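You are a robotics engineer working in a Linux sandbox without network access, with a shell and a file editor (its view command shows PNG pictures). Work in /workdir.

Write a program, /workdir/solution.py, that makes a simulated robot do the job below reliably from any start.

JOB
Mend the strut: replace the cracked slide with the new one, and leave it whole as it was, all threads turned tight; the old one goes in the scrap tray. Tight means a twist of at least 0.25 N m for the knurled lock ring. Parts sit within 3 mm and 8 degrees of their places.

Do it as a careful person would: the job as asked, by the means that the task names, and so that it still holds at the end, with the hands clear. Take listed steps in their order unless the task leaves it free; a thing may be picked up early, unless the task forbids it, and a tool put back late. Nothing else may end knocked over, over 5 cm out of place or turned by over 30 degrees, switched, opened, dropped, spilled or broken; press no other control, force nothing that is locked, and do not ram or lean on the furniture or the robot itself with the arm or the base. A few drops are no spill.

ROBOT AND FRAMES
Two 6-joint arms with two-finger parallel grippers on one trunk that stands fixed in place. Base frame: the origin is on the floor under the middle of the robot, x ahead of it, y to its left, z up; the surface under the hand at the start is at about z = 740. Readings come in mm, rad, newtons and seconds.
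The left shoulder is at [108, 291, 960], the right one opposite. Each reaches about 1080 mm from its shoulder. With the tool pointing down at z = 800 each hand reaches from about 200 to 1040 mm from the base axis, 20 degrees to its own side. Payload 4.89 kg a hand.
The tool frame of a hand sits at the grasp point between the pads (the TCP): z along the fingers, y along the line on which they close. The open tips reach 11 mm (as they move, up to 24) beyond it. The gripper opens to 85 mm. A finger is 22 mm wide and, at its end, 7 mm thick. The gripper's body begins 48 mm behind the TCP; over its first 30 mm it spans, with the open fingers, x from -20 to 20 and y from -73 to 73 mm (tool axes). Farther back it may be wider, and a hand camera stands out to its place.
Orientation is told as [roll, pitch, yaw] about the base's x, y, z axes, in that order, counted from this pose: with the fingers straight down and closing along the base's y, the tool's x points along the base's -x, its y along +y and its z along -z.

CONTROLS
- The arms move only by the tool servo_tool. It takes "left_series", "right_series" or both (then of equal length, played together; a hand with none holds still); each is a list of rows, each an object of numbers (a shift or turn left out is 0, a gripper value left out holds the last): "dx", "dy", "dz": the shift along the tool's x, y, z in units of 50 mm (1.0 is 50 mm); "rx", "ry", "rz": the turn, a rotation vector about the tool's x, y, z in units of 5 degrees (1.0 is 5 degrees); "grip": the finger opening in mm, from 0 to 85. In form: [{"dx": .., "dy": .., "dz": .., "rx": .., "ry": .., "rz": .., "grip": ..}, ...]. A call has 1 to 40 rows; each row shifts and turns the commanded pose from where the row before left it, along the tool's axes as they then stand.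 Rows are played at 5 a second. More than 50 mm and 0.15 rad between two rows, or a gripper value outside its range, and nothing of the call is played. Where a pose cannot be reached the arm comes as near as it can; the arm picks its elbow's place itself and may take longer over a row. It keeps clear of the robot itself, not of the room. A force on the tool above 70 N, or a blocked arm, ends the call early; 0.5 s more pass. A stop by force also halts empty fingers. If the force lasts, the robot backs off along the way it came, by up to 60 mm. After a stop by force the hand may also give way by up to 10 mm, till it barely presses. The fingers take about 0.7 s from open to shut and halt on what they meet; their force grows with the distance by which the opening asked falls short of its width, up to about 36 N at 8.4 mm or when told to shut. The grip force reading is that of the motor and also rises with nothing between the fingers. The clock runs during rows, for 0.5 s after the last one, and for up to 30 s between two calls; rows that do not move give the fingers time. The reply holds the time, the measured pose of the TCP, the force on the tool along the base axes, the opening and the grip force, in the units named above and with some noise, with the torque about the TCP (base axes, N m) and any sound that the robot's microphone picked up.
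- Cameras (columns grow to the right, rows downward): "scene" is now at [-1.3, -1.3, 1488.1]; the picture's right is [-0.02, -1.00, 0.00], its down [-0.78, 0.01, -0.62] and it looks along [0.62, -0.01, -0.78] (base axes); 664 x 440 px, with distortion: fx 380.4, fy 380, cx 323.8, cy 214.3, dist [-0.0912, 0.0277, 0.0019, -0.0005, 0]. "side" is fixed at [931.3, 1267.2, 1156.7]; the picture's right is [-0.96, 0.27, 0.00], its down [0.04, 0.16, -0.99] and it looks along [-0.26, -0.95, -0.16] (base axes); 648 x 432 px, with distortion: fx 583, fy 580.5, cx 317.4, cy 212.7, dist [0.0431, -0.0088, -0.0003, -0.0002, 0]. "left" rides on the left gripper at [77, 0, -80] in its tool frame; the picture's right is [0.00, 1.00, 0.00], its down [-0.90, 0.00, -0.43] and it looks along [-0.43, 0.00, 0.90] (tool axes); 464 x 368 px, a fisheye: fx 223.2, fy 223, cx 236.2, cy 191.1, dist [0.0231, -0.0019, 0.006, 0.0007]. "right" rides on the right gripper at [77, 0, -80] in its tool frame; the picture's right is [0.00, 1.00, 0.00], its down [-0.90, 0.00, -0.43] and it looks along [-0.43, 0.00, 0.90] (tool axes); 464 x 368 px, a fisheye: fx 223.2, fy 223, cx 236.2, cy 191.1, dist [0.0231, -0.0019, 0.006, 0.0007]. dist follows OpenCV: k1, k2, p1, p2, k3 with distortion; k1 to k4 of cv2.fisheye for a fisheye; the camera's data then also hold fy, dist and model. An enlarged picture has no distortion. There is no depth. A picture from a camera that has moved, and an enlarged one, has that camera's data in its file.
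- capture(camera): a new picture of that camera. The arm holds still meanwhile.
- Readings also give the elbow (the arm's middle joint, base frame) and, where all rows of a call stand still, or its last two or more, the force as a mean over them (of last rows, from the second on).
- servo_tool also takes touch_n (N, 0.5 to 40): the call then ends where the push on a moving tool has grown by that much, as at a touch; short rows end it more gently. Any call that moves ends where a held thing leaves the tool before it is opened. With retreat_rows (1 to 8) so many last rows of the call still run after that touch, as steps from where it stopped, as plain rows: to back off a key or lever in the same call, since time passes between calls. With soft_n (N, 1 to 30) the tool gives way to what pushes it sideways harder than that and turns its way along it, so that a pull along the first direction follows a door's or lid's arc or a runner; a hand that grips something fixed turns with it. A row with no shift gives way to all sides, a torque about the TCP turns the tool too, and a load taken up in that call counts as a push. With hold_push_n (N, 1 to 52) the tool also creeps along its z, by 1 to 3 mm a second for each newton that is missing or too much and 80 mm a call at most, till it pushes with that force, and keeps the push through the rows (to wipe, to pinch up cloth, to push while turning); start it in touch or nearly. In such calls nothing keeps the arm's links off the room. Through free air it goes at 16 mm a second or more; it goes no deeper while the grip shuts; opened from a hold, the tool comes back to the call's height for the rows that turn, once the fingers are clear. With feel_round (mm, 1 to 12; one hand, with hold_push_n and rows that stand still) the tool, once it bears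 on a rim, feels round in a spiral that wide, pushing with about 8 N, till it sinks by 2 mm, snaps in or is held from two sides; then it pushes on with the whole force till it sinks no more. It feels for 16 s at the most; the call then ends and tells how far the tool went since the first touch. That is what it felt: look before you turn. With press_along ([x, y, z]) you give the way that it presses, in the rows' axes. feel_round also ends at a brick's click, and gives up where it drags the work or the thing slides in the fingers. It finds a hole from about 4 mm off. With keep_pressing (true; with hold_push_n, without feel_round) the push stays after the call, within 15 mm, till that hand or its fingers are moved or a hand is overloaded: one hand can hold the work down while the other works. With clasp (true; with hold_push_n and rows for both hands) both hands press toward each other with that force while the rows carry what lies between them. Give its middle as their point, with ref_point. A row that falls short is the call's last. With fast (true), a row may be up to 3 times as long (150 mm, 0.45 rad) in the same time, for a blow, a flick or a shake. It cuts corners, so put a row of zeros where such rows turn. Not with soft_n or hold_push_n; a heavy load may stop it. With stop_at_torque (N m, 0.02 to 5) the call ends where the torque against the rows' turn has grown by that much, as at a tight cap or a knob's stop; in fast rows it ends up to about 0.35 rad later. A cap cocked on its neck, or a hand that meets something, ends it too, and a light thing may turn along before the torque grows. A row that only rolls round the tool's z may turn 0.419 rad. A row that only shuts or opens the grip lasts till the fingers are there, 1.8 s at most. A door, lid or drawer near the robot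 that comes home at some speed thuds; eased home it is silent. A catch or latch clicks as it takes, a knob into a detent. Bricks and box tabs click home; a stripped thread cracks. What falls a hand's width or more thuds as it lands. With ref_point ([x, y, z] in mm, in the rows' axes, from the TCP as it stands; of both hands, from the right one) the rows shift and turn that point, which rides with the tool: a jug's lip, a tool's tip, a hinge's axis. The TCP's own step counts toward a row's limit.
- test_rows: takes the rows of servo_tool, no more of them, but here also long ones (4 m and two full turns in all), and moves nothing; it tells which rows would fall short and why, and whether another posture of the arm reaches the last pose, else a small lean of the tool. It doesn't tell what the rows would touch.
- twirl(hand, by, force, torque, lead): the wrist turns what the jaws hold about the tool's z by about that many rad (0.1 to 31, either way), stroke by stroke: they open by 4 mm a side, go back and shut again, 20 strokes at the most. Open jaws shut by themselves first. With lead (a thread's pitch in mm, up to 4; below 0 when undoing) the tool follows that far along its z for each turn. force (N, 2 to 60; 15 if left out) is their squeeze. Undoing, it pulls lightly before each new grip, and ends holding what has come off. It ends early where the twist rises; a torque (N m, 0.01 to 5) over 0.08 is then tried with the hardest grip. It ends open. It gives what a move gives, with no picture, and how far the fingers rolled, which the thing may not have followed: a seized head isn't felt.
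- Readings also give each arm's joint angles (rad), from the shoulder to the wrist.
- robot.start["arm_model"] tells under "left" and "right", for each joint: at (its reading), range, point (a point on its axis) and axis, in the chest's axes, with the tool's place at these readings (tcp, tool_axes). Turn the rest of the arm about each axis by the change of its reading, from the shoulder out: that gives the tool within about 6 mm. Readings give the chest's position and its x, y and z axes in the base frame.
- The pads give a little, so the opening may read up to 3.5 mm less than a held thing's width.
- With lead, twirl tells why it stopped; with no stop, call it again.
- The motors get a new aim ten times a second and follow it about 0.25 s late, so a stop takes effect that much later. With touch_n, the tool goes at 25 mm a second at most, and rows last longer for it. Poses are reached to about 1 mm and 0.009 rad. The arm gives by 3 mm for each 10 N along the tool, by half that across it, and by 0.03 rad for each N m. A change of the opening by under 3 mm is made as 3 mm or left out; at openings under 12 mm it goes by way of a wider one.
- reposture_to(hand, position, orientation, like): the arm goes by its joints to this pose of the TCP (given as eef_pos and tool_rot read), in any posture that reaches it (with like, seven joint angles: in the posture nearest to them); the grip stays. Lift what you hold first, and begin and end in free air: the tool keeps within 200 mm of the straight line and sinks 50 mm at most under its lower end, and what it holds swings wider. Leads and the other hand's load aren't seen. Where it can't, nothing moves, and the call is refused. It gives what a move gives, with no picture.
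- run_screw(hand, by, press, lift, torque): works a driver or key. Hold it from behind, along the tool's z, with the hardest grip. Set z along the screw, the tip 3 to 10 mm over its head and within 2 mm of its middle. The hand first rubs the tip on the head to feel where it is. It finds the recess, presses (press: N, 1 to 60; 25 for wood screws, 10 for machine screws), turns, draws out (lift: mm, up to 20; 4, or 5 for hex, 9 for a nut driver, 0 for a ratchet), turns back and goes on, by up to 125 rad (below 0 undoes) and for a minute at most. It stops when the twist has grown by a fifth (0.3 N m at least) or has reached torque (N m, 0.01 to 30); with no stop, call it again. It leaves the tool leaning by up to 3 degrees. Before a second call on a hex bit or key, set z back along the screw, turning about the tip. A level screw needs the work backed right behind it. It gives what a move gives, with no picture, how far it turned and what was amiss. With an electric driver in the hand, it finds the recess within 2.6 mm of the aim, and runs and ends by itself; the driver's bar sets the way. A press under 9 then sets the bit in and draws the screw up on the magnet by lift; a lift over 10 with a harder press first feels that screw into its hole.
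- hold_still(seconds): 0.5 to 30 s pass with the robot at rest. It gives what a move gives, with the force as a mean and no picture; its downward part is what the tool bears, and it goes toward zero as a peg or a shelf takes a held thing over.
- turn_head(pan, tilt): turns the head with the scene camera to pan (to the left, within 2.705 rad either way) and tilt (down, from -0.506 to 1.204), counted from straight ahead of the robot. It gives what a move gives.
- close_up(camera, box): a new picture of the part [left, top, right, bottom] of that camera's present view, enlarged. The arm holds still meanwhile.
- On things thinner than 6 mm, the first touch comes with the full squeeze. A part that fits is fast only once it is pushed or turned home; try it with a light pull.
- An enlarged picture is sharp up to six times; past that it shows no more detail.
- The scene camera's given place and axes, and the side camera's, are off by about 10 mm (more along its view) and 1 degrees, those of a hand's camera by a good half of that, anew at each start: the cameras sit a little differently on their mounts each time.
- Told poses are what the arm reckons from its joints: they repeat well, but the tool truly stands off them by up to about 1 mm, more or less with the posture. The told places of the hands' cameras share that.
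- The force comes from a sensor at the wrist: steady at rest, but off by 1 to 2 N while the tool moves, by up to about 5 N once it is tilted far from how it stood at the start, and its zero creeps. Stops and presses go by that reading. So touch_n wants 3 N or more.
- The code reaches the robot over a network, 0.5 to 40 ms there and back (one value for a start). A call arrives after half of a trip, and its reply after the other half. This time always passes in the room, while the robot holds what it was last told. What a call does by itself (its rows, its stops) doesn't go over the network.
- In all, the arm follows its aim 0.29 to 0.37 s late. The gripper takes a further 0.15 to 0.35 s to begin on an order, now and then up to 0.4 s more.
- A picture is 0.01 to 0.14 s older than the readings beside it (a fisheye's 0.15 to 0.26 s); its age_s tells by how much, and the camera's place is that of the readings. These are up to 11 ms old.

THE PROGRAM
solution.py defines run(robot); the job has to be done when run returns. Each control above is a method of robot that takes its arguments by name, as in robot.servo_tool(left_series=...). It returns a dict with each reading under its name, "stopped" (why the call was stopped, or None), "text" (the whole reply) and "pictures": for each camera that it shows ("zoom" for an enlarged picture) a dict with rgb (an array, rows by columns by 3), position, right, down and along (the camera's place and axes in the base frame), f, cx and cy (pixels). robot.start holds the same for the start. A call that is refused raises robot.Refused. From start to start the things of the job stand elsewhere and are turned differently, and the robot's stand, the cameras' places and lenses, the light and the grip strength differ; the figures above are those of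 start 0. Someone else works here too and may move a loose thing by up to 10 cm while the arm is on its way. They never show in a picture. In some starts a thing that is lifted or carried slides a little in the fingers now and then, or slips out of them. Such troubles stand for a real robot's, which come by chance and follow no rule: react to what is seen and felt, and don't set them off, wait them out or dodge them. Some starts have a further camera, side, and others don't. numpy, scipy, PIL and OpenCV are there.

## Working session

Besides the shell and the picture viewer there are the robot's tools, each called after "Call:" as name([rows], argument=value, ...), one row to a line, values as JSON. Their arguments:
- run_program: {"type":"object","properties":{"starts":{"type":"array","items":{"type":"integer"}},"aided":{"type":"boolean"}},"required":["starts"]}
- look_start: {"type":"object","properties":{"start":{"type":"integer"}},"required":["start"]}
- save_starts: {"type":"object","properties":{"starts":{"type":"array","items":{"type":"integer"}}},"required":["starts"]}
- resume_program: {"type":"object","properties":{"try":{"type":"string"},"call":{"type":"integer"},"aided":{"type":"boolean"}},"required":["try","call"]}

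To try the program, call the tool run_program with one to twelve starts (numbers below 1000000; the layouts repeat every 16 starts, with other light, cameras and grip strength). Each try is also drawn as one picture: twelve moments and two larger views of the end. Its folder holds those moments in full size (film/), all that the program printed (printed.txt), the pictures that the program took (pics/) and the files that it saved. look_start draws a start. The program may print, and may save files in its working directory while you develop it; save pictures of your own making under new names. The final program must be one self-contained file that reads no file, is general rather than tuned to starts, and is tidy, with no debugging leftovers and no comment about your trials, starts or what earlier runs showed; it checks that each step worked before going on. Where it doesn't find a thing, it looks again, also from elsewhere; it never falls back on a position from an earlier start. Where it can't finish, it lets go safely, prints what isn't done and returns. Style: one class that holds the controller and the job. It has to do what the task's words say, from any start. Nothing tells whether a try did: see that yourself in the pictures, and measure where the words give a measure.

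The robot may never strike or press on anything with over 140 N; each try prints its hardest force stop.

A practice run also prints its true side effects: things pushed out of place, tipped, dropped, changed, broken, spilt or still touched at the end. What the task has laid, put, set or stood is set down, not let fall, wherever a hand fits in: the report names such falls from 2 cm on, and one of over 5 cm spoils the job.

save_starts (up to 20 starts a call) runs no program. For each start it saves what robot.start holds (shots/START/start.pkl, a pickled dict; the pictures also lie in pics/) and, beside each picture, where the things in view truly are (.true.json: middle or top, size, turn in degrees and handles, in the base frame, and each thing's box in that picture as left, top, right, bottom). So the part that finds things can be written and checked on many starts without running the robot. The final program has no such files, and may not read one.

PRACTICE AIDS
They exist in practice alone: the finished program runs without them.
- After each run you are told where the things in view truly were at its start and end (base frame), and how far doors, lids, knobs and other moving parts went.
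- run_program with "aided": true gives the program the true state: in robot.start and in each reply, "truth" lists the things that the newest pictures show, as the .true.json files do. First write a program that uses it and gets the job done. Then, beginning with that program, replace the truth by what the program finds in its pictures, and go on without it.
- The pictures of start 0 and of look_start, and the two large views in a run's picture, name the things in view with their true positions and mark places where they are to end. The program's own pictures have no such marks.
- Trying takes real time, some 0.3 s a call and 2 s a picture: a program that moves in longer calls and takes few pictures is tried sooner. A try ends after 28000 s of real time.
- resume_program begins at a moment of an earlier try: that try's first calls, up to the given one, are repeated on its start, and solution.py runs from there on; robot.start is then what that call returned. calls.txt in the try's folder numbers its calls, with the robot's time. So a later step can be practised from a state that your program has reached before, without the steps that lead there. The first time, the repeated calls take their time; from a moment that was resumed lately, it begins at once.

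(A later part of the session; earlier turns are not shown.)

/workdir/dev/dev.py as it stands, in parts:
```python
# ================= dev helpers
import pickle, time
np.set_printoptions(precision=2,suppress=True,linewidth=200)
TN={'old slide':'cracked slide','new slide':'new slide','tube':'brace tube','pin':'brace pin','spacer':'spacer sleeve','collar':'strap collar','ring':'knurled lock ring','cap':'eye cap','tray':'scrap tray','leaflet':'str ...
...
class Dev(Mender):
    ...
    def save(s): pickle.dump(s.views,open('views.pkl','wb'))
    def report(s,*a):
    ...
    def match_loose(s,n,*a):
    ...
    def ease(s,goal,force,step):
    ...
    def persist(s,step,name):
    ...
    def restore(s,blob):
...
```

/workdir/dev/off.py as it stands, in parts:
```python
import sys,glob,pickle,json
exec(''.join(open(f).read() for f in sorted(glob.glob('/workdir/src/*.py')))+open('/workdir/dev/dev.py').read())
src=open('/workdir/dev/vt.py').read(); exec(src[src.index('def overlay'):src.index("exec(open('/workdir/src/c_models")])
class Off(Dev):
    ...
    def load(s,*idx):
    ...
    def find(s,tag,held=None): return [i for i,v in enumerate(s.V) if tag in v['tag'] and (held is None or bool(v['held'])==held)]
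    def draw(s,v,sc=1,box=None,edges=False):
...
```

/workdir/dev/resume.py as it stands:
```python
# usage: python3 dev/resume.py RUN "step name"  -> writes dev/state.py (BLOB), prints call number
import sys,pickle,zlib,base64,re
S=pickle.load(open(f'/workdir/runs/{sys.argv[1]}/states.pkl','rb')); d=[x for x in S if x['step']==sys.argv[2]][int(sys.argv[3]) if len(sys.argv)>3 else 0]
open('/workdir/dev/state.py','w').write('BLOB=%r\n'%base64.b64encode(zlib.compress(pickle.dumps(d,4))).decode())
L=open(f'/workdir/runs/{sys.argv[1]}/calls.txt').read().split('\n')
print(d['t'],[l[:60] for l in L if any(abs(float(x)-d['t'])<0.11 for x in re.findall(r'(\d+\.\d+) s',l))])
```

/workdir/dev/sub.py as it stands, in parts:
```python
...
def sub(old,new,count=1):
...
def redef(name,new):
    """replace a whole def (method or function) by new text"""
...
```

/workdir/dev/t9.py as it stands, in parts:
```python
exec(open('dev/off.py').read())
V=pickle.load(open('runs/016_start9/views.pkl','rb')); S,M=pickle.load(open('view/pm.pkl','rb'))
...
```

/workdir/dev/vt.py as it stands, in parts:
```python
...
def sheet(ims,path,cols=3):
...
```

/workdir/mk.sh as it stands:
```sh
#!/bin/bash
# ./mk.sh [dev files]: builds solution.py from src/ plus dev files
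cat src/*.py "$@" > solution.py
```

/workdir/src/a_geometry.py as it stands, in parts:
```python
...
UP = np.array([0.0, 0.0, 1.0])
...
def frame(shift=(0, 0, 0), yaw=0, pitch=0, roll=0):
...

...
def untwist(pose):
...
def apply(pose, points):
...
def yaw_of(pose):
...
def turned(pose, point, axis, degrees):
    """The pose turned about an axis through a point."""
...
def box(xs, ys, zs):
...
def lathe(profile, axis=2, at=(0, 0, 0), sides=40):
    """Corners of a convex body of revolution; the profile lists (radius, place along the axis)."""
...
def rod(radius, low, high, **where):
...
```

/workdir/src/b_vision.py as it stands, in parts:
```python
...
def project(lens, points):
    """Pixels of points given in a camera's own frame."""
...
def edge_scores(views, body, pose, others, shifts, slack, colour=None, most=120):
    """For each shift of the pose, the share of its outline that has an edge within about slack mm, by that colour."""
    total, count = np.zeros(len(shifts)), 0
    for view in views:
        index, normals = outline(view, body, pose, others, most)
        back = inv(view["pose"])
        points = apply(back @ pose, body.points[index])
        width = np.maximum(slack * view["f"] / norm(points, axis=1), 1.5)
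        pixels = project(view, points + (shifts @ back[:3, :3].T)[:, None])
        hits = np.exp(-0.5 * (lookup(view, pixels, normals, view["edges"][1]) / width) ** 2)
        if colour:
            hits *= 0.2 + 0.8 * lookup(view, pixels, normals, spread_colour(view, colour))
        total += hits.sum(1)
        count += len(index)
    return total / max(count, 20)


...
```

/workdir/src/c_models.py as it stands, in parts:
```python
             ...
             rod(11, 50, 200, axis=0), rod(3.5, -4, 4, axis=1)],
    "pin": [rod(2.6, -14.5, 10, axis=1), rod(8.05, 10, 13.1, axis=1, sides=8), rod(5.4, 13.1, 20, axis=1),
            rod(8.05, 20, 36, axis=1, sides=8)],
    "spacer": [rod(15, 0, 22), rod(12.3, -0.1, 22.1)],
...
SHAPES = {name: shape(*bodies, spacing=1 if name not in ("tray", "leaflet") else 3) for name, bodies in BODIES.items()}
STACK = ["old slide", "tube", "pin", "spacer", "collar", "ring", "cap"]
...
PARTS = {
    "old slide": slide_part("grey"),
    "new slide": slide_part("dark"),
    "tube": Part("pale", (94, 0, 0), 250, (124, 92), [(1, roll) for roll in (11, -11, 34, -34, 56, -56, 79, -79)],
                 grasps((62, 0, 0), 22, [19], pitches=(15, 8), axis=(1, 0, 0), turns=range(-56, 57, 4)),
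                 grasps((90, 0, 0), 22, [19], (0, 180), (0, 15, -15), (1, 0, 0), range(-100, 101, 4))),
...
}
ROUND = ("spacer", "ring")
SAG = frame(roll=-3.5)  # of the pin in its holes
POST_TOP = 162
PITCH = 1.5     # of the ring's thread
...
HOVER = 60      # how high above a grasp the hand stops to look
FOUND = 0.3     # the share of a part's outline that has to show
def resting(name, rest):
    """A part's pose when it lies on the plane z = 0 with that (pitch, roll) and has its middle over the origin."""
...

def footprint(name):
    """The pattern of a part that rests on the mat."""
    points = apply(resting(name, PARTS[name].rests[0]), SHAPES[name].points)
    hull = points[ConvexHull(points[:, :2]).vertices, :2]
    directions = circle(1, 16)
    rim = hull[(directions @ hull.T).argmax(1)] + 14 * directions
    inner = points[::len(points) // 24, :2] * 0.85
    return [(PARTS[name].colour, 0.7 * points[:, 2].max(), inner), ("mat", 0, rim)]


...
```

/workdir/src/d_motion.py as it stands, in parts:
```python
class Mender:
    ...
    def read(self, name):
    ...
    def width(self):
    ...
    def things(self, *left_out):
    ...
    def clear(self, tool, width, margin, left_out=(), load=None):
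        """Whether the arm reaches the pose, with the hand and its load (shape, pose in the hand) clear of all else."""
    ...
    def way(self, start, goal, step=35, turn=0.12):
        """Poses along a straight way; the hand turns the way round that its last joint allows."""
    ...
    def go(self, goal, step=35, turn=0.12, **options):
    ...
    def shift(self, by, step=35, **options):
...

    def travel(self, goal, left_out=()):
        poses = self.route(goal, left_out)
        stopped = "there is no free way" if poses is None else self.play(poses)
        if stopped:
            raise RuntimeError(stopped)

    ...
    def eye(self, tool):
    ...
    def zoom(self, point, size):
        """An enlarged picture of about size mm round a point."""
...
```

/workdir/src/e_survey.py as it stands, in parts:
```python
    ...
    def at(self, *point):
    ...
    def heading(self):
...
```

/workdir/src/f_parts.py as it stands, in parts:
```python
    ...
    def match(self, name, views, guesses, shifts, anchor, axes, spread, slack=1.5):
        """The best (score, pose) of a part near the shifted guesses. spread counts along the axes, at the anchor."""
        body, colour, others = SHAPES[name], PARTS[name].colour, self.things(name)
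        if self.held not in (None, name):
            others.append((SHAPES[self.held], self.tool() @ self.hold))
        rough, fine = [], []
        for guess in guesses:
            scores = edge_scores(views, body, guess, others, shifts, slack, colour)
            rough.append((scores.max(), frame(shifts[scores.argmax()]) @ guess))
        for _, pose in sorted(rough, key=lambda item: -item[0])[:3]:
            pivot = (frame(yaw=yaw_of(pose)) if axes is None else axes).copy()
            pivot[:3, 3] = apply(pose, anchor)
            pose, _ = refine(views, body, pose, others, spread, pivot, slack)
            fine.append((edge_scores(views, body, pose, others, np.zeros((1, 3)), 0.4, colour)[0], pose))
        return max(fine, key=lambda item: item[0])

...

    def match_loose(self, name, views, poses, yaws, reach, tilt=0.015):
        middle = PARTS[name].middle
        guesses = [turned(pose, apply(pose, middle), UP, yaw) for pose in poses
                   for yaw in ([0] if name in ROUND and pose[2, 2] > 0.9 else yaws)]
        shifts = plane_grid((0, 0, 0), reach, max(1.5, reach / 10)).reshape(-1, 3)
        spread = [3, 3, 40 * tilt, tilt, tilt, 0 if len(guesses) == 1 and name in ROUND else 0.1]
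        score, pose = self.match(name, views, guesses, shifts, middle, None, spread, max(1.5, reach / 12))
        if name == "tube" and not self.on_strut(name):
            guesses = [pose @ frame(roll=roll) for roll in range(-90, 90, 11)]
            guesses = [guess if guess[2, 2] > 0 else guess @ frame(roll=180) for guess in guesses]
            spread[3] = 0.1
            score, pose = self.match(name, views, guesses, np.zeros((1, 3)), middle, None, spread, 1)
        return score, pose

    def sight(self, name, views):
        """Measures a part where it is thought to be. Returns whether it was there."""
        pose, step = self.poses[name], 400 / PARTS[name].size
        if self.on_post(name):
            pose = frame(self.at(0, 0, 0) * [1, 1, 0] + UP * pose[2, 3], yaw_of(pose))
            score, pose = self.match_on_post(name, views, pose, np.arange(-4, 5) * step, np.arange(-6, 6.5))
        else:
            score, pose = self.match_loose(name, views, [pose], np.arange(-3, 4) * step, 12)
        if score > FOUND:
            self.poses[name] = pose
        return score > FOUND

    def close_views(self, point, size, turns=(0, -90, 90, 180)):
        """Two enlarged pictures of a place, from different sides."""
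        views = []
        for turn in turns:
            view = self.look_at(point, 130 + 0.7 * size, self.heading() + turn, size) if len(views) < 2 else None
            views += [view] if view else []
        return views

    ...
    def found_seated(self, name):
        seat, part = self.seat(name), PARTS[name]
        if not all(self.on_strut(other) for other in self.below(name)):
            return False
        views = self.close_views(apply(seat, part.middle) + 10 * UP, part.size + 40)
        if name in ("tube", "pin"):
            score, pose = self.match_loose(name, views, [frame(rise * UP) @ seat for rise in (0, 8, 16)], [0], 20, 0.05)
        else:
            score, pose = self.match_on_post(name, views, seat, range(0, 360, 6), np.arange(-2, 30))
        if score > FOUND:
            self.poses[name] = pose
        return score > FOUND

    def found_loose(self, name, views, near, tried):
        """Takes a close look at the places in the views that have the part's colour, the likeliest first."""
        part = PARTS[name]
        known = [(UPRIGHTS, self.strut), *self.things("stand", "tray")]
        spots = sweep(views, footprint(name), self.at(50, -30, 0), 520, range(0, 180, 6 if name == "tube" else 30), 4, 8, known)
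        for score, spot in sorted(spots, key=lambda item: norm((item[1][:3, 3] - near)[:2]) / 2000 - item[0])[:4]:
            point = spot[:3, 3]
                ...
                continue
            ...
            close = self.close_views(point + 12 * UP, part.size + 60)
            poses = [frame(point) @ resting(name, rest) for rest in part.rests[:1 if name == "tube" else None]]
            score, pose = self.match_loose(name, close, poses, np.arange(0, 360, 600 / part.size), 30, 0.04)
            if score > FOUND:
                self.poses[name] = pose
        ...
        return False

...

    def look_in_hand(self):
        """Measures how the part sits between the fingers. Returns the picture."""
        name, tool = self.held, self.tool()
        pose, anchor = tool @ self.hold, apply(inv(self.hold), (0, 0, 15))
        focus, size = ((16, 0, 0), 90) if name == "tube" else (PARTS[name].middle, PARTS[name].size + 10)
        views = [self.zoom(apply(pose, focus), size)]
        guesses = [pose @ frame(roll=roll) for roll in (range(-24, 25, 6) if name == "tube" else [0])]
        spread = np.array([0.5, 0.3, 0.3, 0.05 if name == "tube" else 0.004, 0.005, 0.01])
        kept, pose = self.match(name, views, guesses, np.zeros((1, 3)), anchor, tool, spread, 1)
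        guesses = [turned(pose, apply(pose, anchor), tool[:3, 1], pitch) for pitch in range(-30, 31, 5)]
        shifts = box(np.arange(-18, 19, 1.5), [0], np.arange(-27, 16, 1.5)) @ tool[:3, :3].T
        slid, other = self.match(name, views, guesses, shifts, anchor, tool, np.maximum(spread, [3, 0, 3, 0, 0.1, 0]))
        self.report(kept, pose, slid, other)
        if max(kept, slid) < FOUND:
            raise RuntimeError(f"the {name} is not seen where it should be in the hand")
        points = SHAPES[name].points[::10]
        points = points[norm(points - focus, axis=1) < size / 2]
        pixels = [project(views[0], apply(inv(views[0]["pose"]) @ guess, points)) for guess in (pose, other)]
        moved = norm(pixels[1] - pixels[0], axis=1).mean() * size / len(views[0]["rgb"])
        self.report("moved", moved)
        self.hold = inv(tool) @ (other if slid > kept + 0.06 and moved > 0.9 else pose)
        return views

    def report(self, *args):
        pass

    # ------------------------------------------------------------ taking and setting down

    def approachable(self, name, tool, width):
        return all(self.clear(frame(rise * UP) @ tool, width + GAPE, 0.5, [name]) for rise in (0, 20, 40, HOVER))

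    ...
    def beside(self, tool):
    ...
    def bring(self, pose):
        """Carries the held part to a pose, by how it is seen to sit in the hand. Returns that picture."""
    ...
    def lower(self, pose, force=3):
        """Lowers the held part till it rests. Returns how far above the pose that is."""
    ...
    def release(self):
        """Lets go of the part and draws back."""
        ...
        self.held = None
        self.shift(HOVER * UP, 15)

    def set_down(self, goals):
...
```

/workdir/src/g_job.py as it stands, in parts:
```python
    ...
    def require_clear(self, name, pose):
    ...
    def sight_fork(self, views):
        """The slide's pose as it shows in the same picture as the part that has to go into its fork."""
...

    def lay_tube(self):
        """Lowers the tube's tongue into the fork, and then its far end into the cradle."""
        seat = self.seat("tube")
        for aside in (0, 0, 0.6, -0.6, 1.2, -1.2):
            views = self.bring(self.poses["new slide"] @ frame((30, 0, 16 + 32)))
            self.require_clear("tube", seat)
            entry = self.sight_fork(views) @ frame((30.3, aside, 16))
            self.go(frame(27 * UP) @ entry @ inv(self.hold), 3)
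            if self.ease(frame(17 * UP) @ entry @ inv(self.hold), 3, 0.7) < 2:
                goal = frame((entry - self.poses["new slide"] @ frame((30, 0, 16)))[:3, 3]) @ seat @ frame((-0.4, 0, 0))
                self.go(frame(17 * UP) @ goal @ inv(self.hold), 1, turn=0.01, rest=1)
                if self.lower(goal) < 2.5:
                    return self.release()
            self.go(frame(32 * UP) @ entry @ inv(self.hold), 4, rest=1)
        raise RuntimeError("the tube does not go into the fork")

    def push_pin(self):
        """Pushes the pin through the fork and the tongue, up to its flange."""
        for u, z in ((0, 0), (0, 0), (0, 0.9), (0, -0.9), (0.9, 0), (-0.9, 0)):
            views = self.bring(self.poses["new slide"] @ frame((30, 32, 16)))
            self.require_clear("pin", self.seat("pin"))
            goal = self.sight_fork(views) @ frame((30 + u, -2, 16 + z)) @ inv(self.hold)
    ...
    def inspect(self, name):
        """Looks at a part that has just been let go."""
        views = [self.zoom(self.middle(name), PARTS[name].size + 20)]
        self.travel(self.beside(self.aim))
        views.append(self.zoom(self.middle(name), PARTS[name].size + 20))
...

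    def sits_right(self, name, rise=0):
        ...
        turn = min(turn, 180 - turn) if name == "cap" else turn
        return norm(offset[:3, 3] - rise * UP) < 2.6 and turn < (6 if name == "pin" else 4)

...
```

View /workdir/view/a.png

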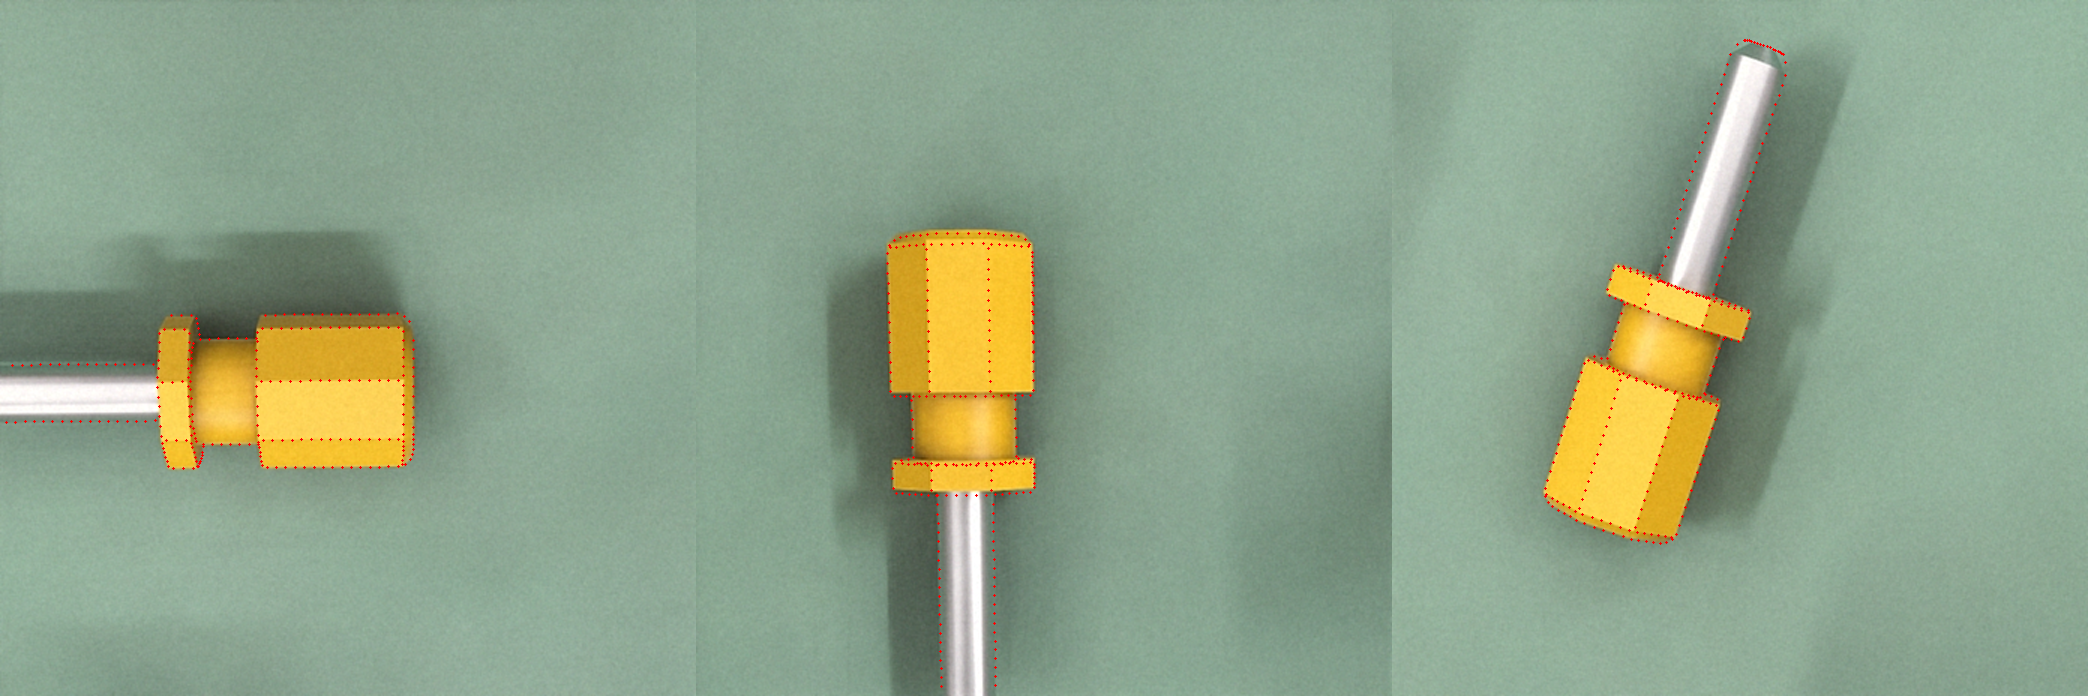

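```bash
cd /workdir; python3 - <<'E'
import sys; sys.path.insert(0,'/workdir/dev')
from sub import *
sub('''    "pin": [rod(2.6, -14.5, 10, axis=1), rod(8.05, 10, 13.1, axis=1, sides=8), rod(5.4, 13.1, 20, axis=1),
            rod(8.05, 20, 36, axis=1, sides=8)],''','''    "pin": [lathe([(1.6, -15), (3, -13), (3, 10)], axis=1), rod(8.1, 10, 13.1, axis=1, sides=8),
            rod(5.5, 13.1, 20, axis=1), lathe([(8.1, 20), (8.1, 35.1), (7, 36.2)], axis=1, sides=8)],''')
sub("hits *= 0.2 + 0.8 * lookup","hits *= 0.3 + 0.7 * lookup")
sub('''        body, colour, others = SHAPES[name], PARTS[name].colour, self.things(name)
''','''        body, others = SHAPES[name], self.things(name)
        colour = None if name == "tube" else PARTS[name].colour
''')
sub('''            spread[3] = 0.1
            score, pose = self.match(name, views, guesses, np.zeros((1, 3)), middle, None, spread, 1)''','''            shifts = box((-1.5, 0, 1.5), np.arange(-9, 9.5), [0]) @ frame(yaw=yaw_of(pose))[:3, :3].T
            score, pose = self.match(name, views, guesses, shifts, (20, 0, 0), None, [2, 2, 0.5, 0.1, 0.005, 0.03], 0.8)''')
sub("guesses = [pose @ frame(roll=roll) for roll in range(-90, 90, 11)]","guesses = [pose @ frame(roll=roll) for roll in range(-90, 90, 8)]")
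redef('look_in_hand','''
    def look_in_hand(self):
        """Measures how the part sits between the fingers. Returns the picture."""
        name, tool = self.held, self.tool()
        pose, anchor = tool @ self.hold, apply(inv(self.hold), (0, 0, 15))
        focus, size = close_range(name)
        views = [self.zoom(apply(pose, focus), size)]
        axes, rolls, spread = tool.copy(), [0], np.array([0.6, 0.4, 0.4, 0.004, 0.008, 0.006])
        if name in LENGTHWISE:
            along = pose[:3, LENGTHWISE[name]]
            axes[:3, :3] = Rotation.align_vectors([along, tool[:3, 1]], np.eye(3)[:2])[0].as_matrix()
            anchor = anchor * np.eye(3)[LENGTHWISE[name]]
            rolls, spread[3:5] = range(-18, 19, 6), (0.06, 0.02)
        pinched = apply(pose, anchor)
        guesses = [turned(pose, pinched, axes[:3, 0], roll) for roll in rolls]
        kept, pose = self.match(name, views, guesses, np.zeros((1, 3)), anchor, axes, spread, 1)
        guesses = [turned(pose, pinched, tool[:3, 1], pitch) for pitch in range(-30, 31, 5)]
        shifts = box(np.arange(-18, 19, 1.5), [0], np.arange(-27, 16, 1.5)) @ tool[:3, :3].T
        slid, other = self.match(name, views, guesses, shifts, anchor, axes, np.maximum(spread, [3, 0, 3, 0, 0.1, 0]))
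        self.report(kept, pose, slid, other)
        if max(kept, slid) < FOUND:
            raise RuntimeError(f"the {name} is not seen where it should be in the hand")
        points = SHAPES[name].points[::10]
        points = points[norm(points - focus, axis=1) < size / 2]
        pixels = [project(views[0], apply(inv(views[0]["pose"]) @ guess, points)) for guess in (pose, other)]
        moved = norm(pixels[1] - pixels[0], axis=1).mean() * size / len(views[0]["rgb"])
        self.report("moved", moved)
        self.hold = inv(tool) @ (other if slid > kept + 0.12 and moved > 0.9 else pose)
        return views
''')
sub('''ROUND = ("spacer", "ring")
''','''ROUND = ("spacer", "ring")
LENGTHWISE = {"tube": 0, "pin": 1}  # the axis of the parts that lie on their side
''')
sub('''def footprint(name):''','''def close_range(name):
    """The middle and the size of the piece of a part that a close picture should show."""
    return ((18, 0, 0), 90) if name == "tube" else (PARTS[name].middle, PARTS[name].size + 10)


def footprint(name):''')
E
cat > dev/t8.py <<'E'
exec(open('dev/off.py').read())
ims=[]
for run in ('020_start9','020_start1','020_start2'):
    m=Off(run)
    for i in m.find('pin',True)[:1]+m.find('tube',True):
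        v,=m.load(i); print(i,end='')
        try: m.look_in_hand()
        except RuntimeError as e: print(e)
        if i in (45,46,54,55): ims.append(m.draw(v,2,(120,70,350,440)))
m=Off('020_start9')
for i in (43,52,61,63,69):
    vs=m.load(i,i+1); m.sight('tube',vs)
sheet(ims,'view/a.png',4)
E
python3 dev/t8.py | cut -c1-140
```

```text
27    inhand pin kept 0.55 [ 0.1 -1.  -0.1 -7.4 -0.8  1.7] slid 0.57 [ 1.2 -0.9 -1.4 -8.5 -0.6  1.6] moved 0.2
30    inhand tube kept 0.70 [ 0.4  0.1  0.1 -0.2 -0.1 -0. ] slid 0.73 [ 0.4 -0.1  1.7 -1.3 -2.  -0.5] moved 0.6
45    inhand tube kept 0.74 [  0.7  -0.5   0.4 -12.3  -0.4  -3.3] slid 0.75 [  0.8  -0.4   0.  -12.   -0.8  -3.4] moved 0.1
46    inhand tube kept 0.69 [-0.   0.3  0.1  0.1 -2.7  0.5] slid 0.75 [ 0.5  0.2 -0.4 -0.7 -5.1  0.3] moved 0.3
47    inhand tube kept 0.68 [ 0.3 -0.3  0.3 -2.1 -1.9 -0.8] slid 0.76 [ 0.2 -0.4  0.7 -2.2 -3.  -1. ] moved 0.2
48    inhand tube kept 0.69 [ 0.7 -0.4  0.4 -1.7 -1.7 -0.7] slid 0.75 [ 0.9 -0.4 -0.1 -1.6 -3.4 -0.9] moved 0.2
49    inhand tube kept 0.73 [ 0.1  0.   0.2 -1.2 -2.  -0.4] slid 0.77 [-0.2 -0.1  1.4 -1.3 -1.9 -0.4] moved 0.2
50    inhand tube kept 0.69 [ 0.4 -0.5  0.3 -0.9 -1.9 -0.4] slid 0.76 [ 0.6 -0.6 -0.  -1.  -3.4 -0.4] moved 0.2
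51    inhand tube kept 0.71 [ 0.1  0.2  0.3 -0.5 -1.2 -0.1] slid 0.74 [-0.2  0.2  1.5 -0.6 -0.5 -0.1] moved 0.2
54    inhand tube kept 0.75 [ 0.5  0.3  0.3  1.8 -0.8  0.4] slid 0.74 [ 1.   0.4 -0.8  1.8 -2.8  0.3] moved 0.2
55    inhand tube kept 0.65 [-0.1  0.2  0.1  0.3 -1.8  0.4] slid 0.75 [ 0.6  0.1  0.2 -0.6 -4.8  0. ] moved 0.6
56    inhand tube kept 0.67 [ 0.1 -0.1  0.   0.7 -1.3  0.2] slid 0.75 [ 0.6 -0.3  0.6 -0.1 -3.5 -0.1] moved 0.6
57    inhand tube kept 0.68 [ 0.3  0.3  0.1  0.2 -1.2  0.1] slid 0.74 [ 0.5  0.1  1.6 -0.6 -2.4 -0.2] moved 0.6
58    inhand tube kept 0.69 [ 0.2  0.   0.  -0.3 -1.2 -0.3] slid 0.74 [ 0.6 -0.   0.4 -0.3 -2.8 -0.4] moved 0.4
59    inhand tube kept 0.64 [ 0.2 -0.1  0.1 -0.4 -1.4 -0.3] slid 0.69 [ 0.2 -0.1  1.  -0.4 -2.4 -0.4] moved 0.3
60    inhand tube kept 0.75 [ 0.2 -0.4  0.2 -0.5 -1.3 -0.4] slid 0.76 [ 0.3 -0.4  0.1 -0.3 -2.  -0.4] moved 0.1
71    inhand tube kept 0.11 [  0.3  -1.    0.3 -18.6   0.3  -5. ] slid 0.18 [ 15.2  -0.9 -22.6 -14.9 -13.8  -7.1]the tube is not seen where 
72    inhand tube kept 0.09 [  0.1  -1.    0.2 -18.8   0.2  -5. ] slid 0.17 [ -0.1  -1.    3.3 -18.6  11.8  -2.7]the tube is not seen where 
27    inhand pin kept 0.70 [ 0.2 -0.9  0.1 -6.3 -0.8  1.3] slid 0.72 [-0.7 -0.9  1.2 -6.  -1.5  0.9] moved 0.1
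26    inhand pin kept 0.63 [-0.6  1.1 -0.2 -0.5  0.1  0.2] slid 0.66 [-1.6  1.2  0.7 -0.2 -0.2  0.2] moved 0.1
    loose tube 0.40 [30.  94.  15.3] [0.1 1.3 5.6] err [0.3 0.5 0.2] 0 tilt 4
    loose tube 0.40 [30.  93.1 15.2] [ 1.4  1.3 -1.5] err [-0.3  0.9  0.2] 0 tilt 2
    loose tube 0.49 [29.5 81.4 15.7] [ 0.7  1.4 57. ] err [-0.2  0.2  0.4] -0 tilt 53
    loose tube 0.51 [29.5 81.9 15.3] [ 1.1  1.  57. ] err [-0.1  1.2  0.8] 0 tilt 53
    loose tube 0.40 [217.5  83.2  14.6] [180.    2.5   6.7] err [ 0.   0.8 -2.4] 179 tilt 53
```

```bash
cd /workdir; python3 - <<'E'
import sys; sys.path.insert(0,'/workdir/dev')
from sub import *
redef('route','''
    def route(self, goal):
        """Up, across and down again, as low as the things on the way allow; None if there is no such way."""
        load = (SHAPES[self.held], self.hold) if self.held else None

        def free(start, end, margin):
            return all(self.clear(pose, self.width(), margin(pose[:3, 3]), load=load) for pose in self.way(start, end, 20))

        def across(place):
            return min(12, 0.3 * norm(place - self.aim[:3, 3]) - 3, 0.3 * norm(place - goal[:3, 3]) + 1)

        if not self.clear(goal, self.width(), 1, load=load):
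            return None
        step, extras = goal[2, 3] - self.aim[2, 3], (0, 30, 60, 100, 150, 210, 280)
        level = [(max(step, 0) + extra, max(-step, 0) + extra) for extra in extras]
        for rises in level + sorted(product(extras, extras), key=sum):
            first, second = (frame(rise * UP) @ pose for rise, pose in zip(rises, (self.aim, goal)))
            legs = [(self.aim, first, lambda _: -3), (second, goal, lambda _: 1), (first, second, across)]
            if all(free(*leg) for leg in legs):
                corners = [self.aim, first, second, goal]
                return [pose for start, end in zip(corners, corners[1:]) if norm(untwist(inv(start) @ end)) > 1e-3
                        for pose in self.way(start, end)]
        return None
''')
sub("def travel(self, goal, left_out=()):\n        poses = self.route(goal, left_out)","def travel(self, goal):\n        poses = self.route(goal)")
sub('''            poses = [frame(point) @ resting(name, rest) for rest in part.rests[:1 if name == "tube" else None]]
            score, pose = self.match_loose(name, close, poses, np.arange(0, 360, 600 / part.size), 30, 0.04)
''','''            score, pose = max((self.match_loose(name, close, frame(point, yaw) @ resting(name, rest),
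                                                np.arange(0, 180, 600 / part.size), 30, 0.04)
                               for rest in part.rests[:1 if name == "tube" else None] for yaw in (0, 180)),
                              key=lambda item: item[0] + 0.05 * item[1][2, 2])
''')
sub('''    def match_loose(self, name, views, poses, yaws, reach, tilt=0.015):
        middle = PARTS[name].middle
        guesses = [turned(pose, apply(pose, middle), UP, yaw) for pose in poses
                   for yaw in ([0] if name in ROUND and pose[2, 2] > 0.9 else yaws)]
''','''    def match_loose(self, name, views, pose, yaws, reach, tilt=0.015):
        middle = PARTS[name].middle
        guesses = [turned(pose, apply(pose, middle), UP, yaw) for yaw in ([0] if name in ROUND and pose[2, 2] > 0.9 else yaws)]
''')
sub("self.match_loose(name, views, [pose], np.arange(-3, 4) * step, 12)","self.match_loose(name, views, pose, np.arange(-3, 4) * step, 12)")
sub('''            score, pose = self.match_loose(name, views, [frame(rise * UP) @ seat for rise in (0, 8, 16)], [0], 20, 0.05)
''','''            score, pose = max((self.match_loose(name, views, frame(rise * UP) @ seat, [0], 20, 0.05) for rise in (0, 8, 16)),
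                              key=lambda item: item[0])
''')
sub("for roll in (11, -11, 34, -34, 56, -56, 79, -79)]","for roll in (0, 24, -24, 48, -48, 72, -72)]")
sub('''        views = []
        for tool in [self.beside(hover), hover]:
            self.travel(tool)
            views.append(self.zoom(self.middle(name), part.size + 20))
''','''        self.travel(self.beside(hover))
        views = [self.zoom(self.middle(name), part.size + 20)]
        self.travel(hover)
        views.append(self.close_look(name))
''')
sub('''    def close_views(self''','''    def close_look(self, name):
        focus, size = close_range(name)
        return self.zoom(apply(self.poses[name], focus), size + 15)

    def close_views(self''')
sub('''        views = [self.zoom(self.middle(name), PARTS[name].size + 20)]
        self.travel(self.beside(self.aim))''','''        views = [self.close_look(name)]
        self.travel(self.beside(self.aim))''')
sub('''        self.hold = inv(tool) @ (other if slid > kept + 0.12 and moved > 0.9 else pose)
''','''        self.hold = inv(tool) @ (other if slid > kept + (0.12 if moved > 0.9 else 0.04 if name == "tube" else 1) else pose)
''')
redef('lay_tube','''
    def lay_tube(self):
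        """Lowers the tube's tongue into the fork, and then its far end into the cradle."""
        for aside in (0, 0, 0.6, -0.6, 1.2, -1.2):
            expected = self.poses["new slide"]
            views = self.bring(expected @ frame((30, 0, 16 + 34)))
            self.require_clear("tube", self.seat("tube"))
            fork = self.sight_fork(views)
            entry = fork @ frame((30.5, aside, 16))
            self.go(frame(28 * UP) @ entry @ inv(self.hold), 3)
            if self.ease(frame(17 * UP) @ entry @ inv(self.hold), 3, 0.8) < 2:
                seat = frame(fork[:3, 3], self.heading()) @ frame((30, aside, 16))
                short = seat @ frame((-1, 0, 0))
                self.go(frame(17 * UP) @ short @ inv(self.hold), 1, turn=0.01, rest=1)
                height = self.lower(short)
                if height < 8:
                    self.go(frame((height + 0.5) * UP) @ seat @ inv(self.hold), 1, rest=1)
                    return self.release()
            self.go(frame(34 * UP) @ entry @ inv(self.hold), 4, rest=1)
        raise RuntimeError("the tube does not go into the fork")
''')
sub('''turn < (6 if name == "pin" else 4)''','''turn < {"pin": 6, "tube": 2}.get(name, 4)''')
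sub('''            self.shift(HOVER * UP, 15)
            if name:''','''            self.shift(np.clip(self.at(0, 0, 230)[2] - place[2], 0, HOVER) * UP, 15)
            if name:''')
s=open('/workdir/dev/dev.py').read()
s=s.replace("import pickle, time\n","import pickle, time, builtins, traceback\nLOG=None\ndef print(*a,**k): builtins.print(*a,**k,file=LOG,flush=True)\n")
s+='''
def guarded(m,f):
    global LOG; LOG=open('log.txt','w'); t0=time.process_time()
    try: f()
    except Exception as e: print(traceback.format_exc()); builtins.print('FAILED',repr(e)[:100])
    m.save(); print('cpu',time.process_time()-t0,'t',m.reading['t'])
'''
open('/workdir/dev/dev.py','w').write(s)
E
cat > dev/x3.py <<'E'
def run(robot):
    m=Dev(robot); guarded(m,m.work)
E
cat > dev/x4.py <<'E'
def run(robot):
    m=Dev(robot); m.restore(BLOB)
    def f():
        for n in STACK[1:]: m.persist(m.install,n)
    guarded(m,f)
E
python3 dev/resume.py 020_start9 "install tube"; ./mk.sh dev/dev.py dev/state.py dev/x4.py; python3 -c "import solution"
```

```text
397.3 ['207 397.3 s servo_tool', '208 397.4 s close_up']
```

Call:
resume_program(try="020_start9", call=207, aided=true)

```text
start 9: the program ran to its end; ended at 698 s after 207 calls; force stops 0; side effects: leg spacer is still touched; picture: runs/021_start9/film.png
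truly, at the start (base frame, mm): new slide middle [886.0, 484.0, 755.0], turned 31.0 degrees; brace tube middle [777.0, 218.0, 808.0], turned -135.0 degrees; brace pin middle [703.0, 159.0, 808.0], turned -135.0 degrees; spacer sleeve middle [689.0, 131.0, 833.0], turned -135.0 degrees; strap collar middle [682.0, 124.0, 851.0], turned -135.0 degrees; knurled lock ring middle [689.0, 131.0, 866.0], turned -135.0 degrees; eye cap middle [689.0, 131.0, 907.0], turned -135.0 degrees; cracked slide middle [699.0, 140.0, 807.0], turned -135.0 degrees; scrap tray top [459.0, -78.0, 744.0], turned -132.0 degrees; scrap tray middle [459.0, -78.0, 755.0], turned -132.0 degrees; set screw box middle [679.0, -269.0, 762.0], turned -138.0 degrees; strut leaflet middle [900.0, 40.0, 873.0], turned -142.0 degrees
truly, at the end (base frame, mm): new slide middle [700.0, 140.0, 807.0], turned -137.0 degrees; brace tube middle [778.0, 218.0, 808.0], turned -135.0 degrees; brace pin middle [704.0, 159.0, 807.0], turned -133.0 degrees; spacer sleeve middle [689.0, 131.0, 931.0], turned -135.0 degrees; strap collar middle [660.0, 316.0, 747.0], turned -135.0 degrees; knurled lock ring middle [610.0, 267.0, 748.0], turned 18.0 degrees; eye cap middle [532.0, 201.0, 767.0], turned -135.0 degrees; cracked slide middle [459.0, -77.0, 759.0], turned -135.0 degrees; scrap tray top [459.0, -78.0, 744.0], turned -132.0 degrees; strut leaflet middle [900.0, 40.0, 873.0], turned -142.0 degrees; scrap tray middle [459.0, -78.0, 755.0], turned -132.0 degrees; set screw box middle [679.0, -269.0, 762.0], turned -138.0 degrees
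FAILED RuntimeError(RuntimeError('the spacer has slid too far in the fingers'))
```

```bash
cd /workdir; cut -c1-150 $(ls -d runs/* | tail -1)/log.txt
```

```text
== 397s install tube
    loose tube 0.52 [30.1 94.2 14.5] [0.1 0.7 5. ] err [0.5 0.6 0.4] 0 tilt 4
    inhand tube kept 0.75 [ 0.3  0.5  0.3 -0.9 -1.   0.1] slid 0.78 [ 0.   0.4  1.2 -1.3 -0.4  0.1] moved 0.2
    fork 0.72 [ 0.3 -0.1 52.6] [-0.2  0.1  0.1]
426.2   ease f3 short 3.9: p [97.   3.2 86.6] [ -3.2  15.5 -13.1] F [-0.4 -0.   2.2] Mz -0.05 w 22.0 
    loose tube 0.71 [30.7 -0.4 67.6] [ 0.3 -0.8 -0. ] err [-0.4  1.1  1.1] 0 tilt 0
== 433s install pin
    loose pin 0.73 [-28.8  90.    8.9] [ 1.3 -0.   0.3] err [0.1 1.3 1.8] 0 tilt 90
    inhand pin kept 0.63 [ 0.3 -0.5  0.1 -0.8 -0.2  0.2] slid 0.62 [-0.2 -0.6  0.8 -0.7 -0.5  0.1] moved 0.1
    fork 0.66 [-0.  -0.1 52.5] [1.1 0.1 0.1]
455.4   ease f4 short 24.2: p [30.5 56.4 90.2] [-88.3 -14.6  -1.1] F [-0.4  0.6  0.5] Mz 0.01 w 14.8 
457.8   ease f6 short 23.8: p [30.2 55.9 90.3] [-88.4 -14.9  -1.2] F [-0.3  1.   2.7] Mz -0.04 w 14.8 
460.9   ease f9 short 17.3: p [30.2 49.4 89.7] [-88.5 -14.7  -1.3] F [-0.2 -0.5  1.6] Mz -0.01 w 14.8 
    inhand pin kept 0.61 [-0.1 -0.2 -0.1 -1.  -0.8  0.3] slid 0.60 [-0.4 -0.2  0.4  0.1 -1.1  0.1] moved 0.1
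    fork 0.74 [ 0.1 -0.1 52.5] [1.2 0.1 0.1]
469.3   ease f4 short 23.6: p [30.8 55.6 90.5] [-88.3 -14.1  -2.1] F [-0.1 -0.3 -0.1] Mz -0.05 w 14.8 
472.1   ease f6 short 18.3: p [30.6 50.3 90.1] [-88.3 -14.1  -2.1] F [-0.6  0.9  0.8] Mz -0.04 w 14.8 
476.2   ease f9 short 4.9: p [30.7 36.9 90. ] [-87.8 -14.2  -2.6] F [-1.1 -0.5  3.8] Mz -0.09 w 14.8 
    inhand pin kept 0.61 [ 0.5  0.2  0.2  1.  -0.4 -0.3] slid 0.60 [ 0.1  0.1  0.8  1.1 -0.8 -0.3] moved 0.1
    fork 0.73 [ 0.1  0.3 52.4] [1.7 0.2 0.1]
    loose pin 0.60 [30.3 -0.3 68.5] [ 1.5 -0.2 -1.3] err [-0.3  1.5  1.3] -0 tilt 94
== 492s install spacer
    loose spacer 0.80 [-94.9 101.1   0.8] [-0.  -0.   0.3] err [0.  0.9 0.5] 0 tilt 0
    inhand spacer kept 0.68 [-0.   0.1 -0.  -0.  -0.1  0. ] slid 0.70 [-3.4  0.   5.2 -0.   2.5  0. ] moved 0.9
spacer: the spacer has slid too far in the fingers
    inhand spacer kept 0.66 [ 0.1 -0.1  0.   0.  -0.2 -0. ] slid 0.70 [-3.5 -0.4  5.3  0.   2.6 -0. ] moved 0.8
524.3   ease f3 short 4.9: p [-91.5  99.7  37. ] [0.4 0.3 0. ] F [-0.6 -0.1  0.7] Mz -0.01 w 28.3 
    loose spacer 0.81 [-91.8 100.5   1. ] [-0.  -0.2  0.3] err [-0.5  1.   0.8] -1 tilt 0
    inhand spacer kept 0.70 [ 0.   0.2  0.1 -0.1 -0.2  0. ] slid 0.75 [-3.4 -0.   5.6 -0.1  1.8  0. ] moved 0.9
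spacer: the spacer has slid too far in the fingers
    inhand spacer kept 0.69 [ 0.1  0.2  0.1 -0.  -0.2  0. ] slid 0.71 [-3.6 -0.1  5.6 -0.   2.9  0. ] moved 0.9
555.1   ease f3 short 5.0: p [-91.1  99.8  37. ] [-0.2 -0.1 -0.1] F [-0.1 -0.2  1.3] Mz 0.0 w 28.3 
    loose spacer 0.81 [-91.4 100.6   0.6] [0.  0.3 0.2] err [-0.   1.1  0.3] 0 tilt 0
    inhand spacer kept 0.70 [-0.1  0.6  0.  -0.   0.   0. ] slid 0.73 [-3.3  0.4  5.2 -0.   2.2  0. ] moved 0.9
spacer: the spacer has slid too far in the fingers
    inhand spacer kept 0.69 [-0.2 -0.2 -0.2  0.   0.1 -0. ] slid 0.75 [-3.2 -0.4  4.8 -0.   2.1 -0. ] moved 0.9
586.0   ease f3 short 4.7: p [-92.   99.1  36.8] [-0.2  0.1  0. ] F [ 0.1  0.2 -0.6] Mz 0.0 w 28.3 
    loose spacer 0.81 [-92.4  99.7   1. ] [0.  0.2 0.2] err [-0.3  0.9  0.8] 0 tilt 0
    inhand spacer kept 0.69 [ 0.3  0.3  0.1 -0.   0.1 -0. ] slid 0.73 [-3.   0.1  5.6 -0.   2.4  0. ] moved 1.0
spacer: the spacer has slid too far in the fingers
    inhand spacer kept 0.67 [-0.1  0.3  0.  -0.   0.  -0. ] slid 0.72 [-3.3  0.1  5.2 -0.   2.3 -0. ] moved 0.9
616.8   ease f3 short 5.2: p [-91.7  99.6  37.6] [-0.1 -0.1 -0.2] F [ 0.4 -0.8  0.7] Mz 0.0 w 28.3 
    loose spacer 0.79 [-91.7 100.2   0.8] [-0.  -0.1  0.2] err [-0.4  0.7  0.6] 0 tilt 0
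    inhand spacer kept 0.66 [-0.   0.4  0.  -0.   0.   0. ] slid 0.74 [-3.3  0.3  5.3 -0.1  2.6  0. ] moved 1.0
spacer: the spacer has slid too far in the fingers
    inhand spacer kept 0.67 [ 0.3 -0.1  0.   0.  -0.2 -0. ] slid 0.68 [-3.1 -0.4  5.  -0.   2.5 -0. ] moved 0.8
648.4   ease f3 short 4.8: p [-91.3  99.6  36.5] [ 0.2 -0.  -0.2] F [-0.3 -0.4  1.5] Mz 0.0 w 28.3 
    loose spacer 0.80 [-91.4 100.3   0.9] [-0.  -0.1  0.2] err [-0.   0.8  0.6] 0 tilt 0
    inhand spacer kept 0.67 [ 0.1  0.3  0.1 -0.   0.1 -0. ] slid 0.71 [-0.3  0.4  0.5 -0.   1.1  0. ] moved 0.2
spacer: the spacer has slid too far in the fingers
    inhand spacer kept 0.64 [ 0.1  0.2  0.  -0.   0.   0. ] slid 0.68 [-3.1  0.   5.  -0.1  2.6  0. ] moved 0.9
679.8   ease f3 short 4.5: p [-91.5  99.2  36.8] [ 0.2 -0.1  0. ] F [ 0.1 -0.6  1.1] Mz 0.0 w 28.3 
    loose spacer 0.80 [-91.8 100.2   1. ] [-0.  -0.1  0.3] err [-0.4  0.7  0.8] 0 tilt 0
    inhand spacer kept 0.70 [ 0.1  0.4  0.1 -0.   0.1  0. ] slid 0.74 [-3.4  0.1  5.8 -0.   2.7  0. ] moved 1.0
spacer: the spacer has slid too far in the fingers
Traceback (most recent call last):
  File "solution.py", line 1538, in guarded
    try: f()
         ~^^
  File "solution.py", line 1545, in f
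    for n in STACK[1:]: m.persist(m.install,n)
                        ~~~~~~~~~^^^^^^^^^^^^^
  File "solution.py", line 1524, in persist
    try: return super().persist(step,name)
                ~~~~~~~~~~~~~~~^^^^^^^^^^^
  File "solution.py", line 1454, in persist
    raise RuntimeError(trouble)
RuntimeError: the spacer has slid too far in the fingers

cpu 14.537538642 t 698.4
```

```bash
cd /workdir; cat > dev/t8.py <<'E'
exec(open('dev/off.py').read())
ims=[]
for run,n in (('021_start9','spacer'),('020_start1','spacer'),('020_start1','cap')):
    m=Off(run); i=m.find(n,True)[0]; v,=m.load(i); m.look_in_hand()
    r=m.draw(v,2.6,(110,70,360,350),edges=True); ims.append(r)
sheet(ims,'view/a.png',3)
E
python3 dev/t8.py
```

```text
    inhand spacer kept 0.68 [-0.   0.1 -0.  -0.  -0.1  0. ] slid 0.70 [-3.4  0.   5.2 -0.   2.5  0. ] moved 0.9
    inhand spacer kept 0.55 [ 0.6  0.5  0.4 -0.  -0.1 -0. ] slid 0.68 [-1.1  0.8  2.4 -0.   1.6 -0. ] moved 0.4
    inhand cap kept 0.48 [-0.4  0.3  0.1 -0.1 -0.   0.1] slid 0.57 [-2.2  0.5  2.7  0.   1.7  0.1] moved 0.5
```

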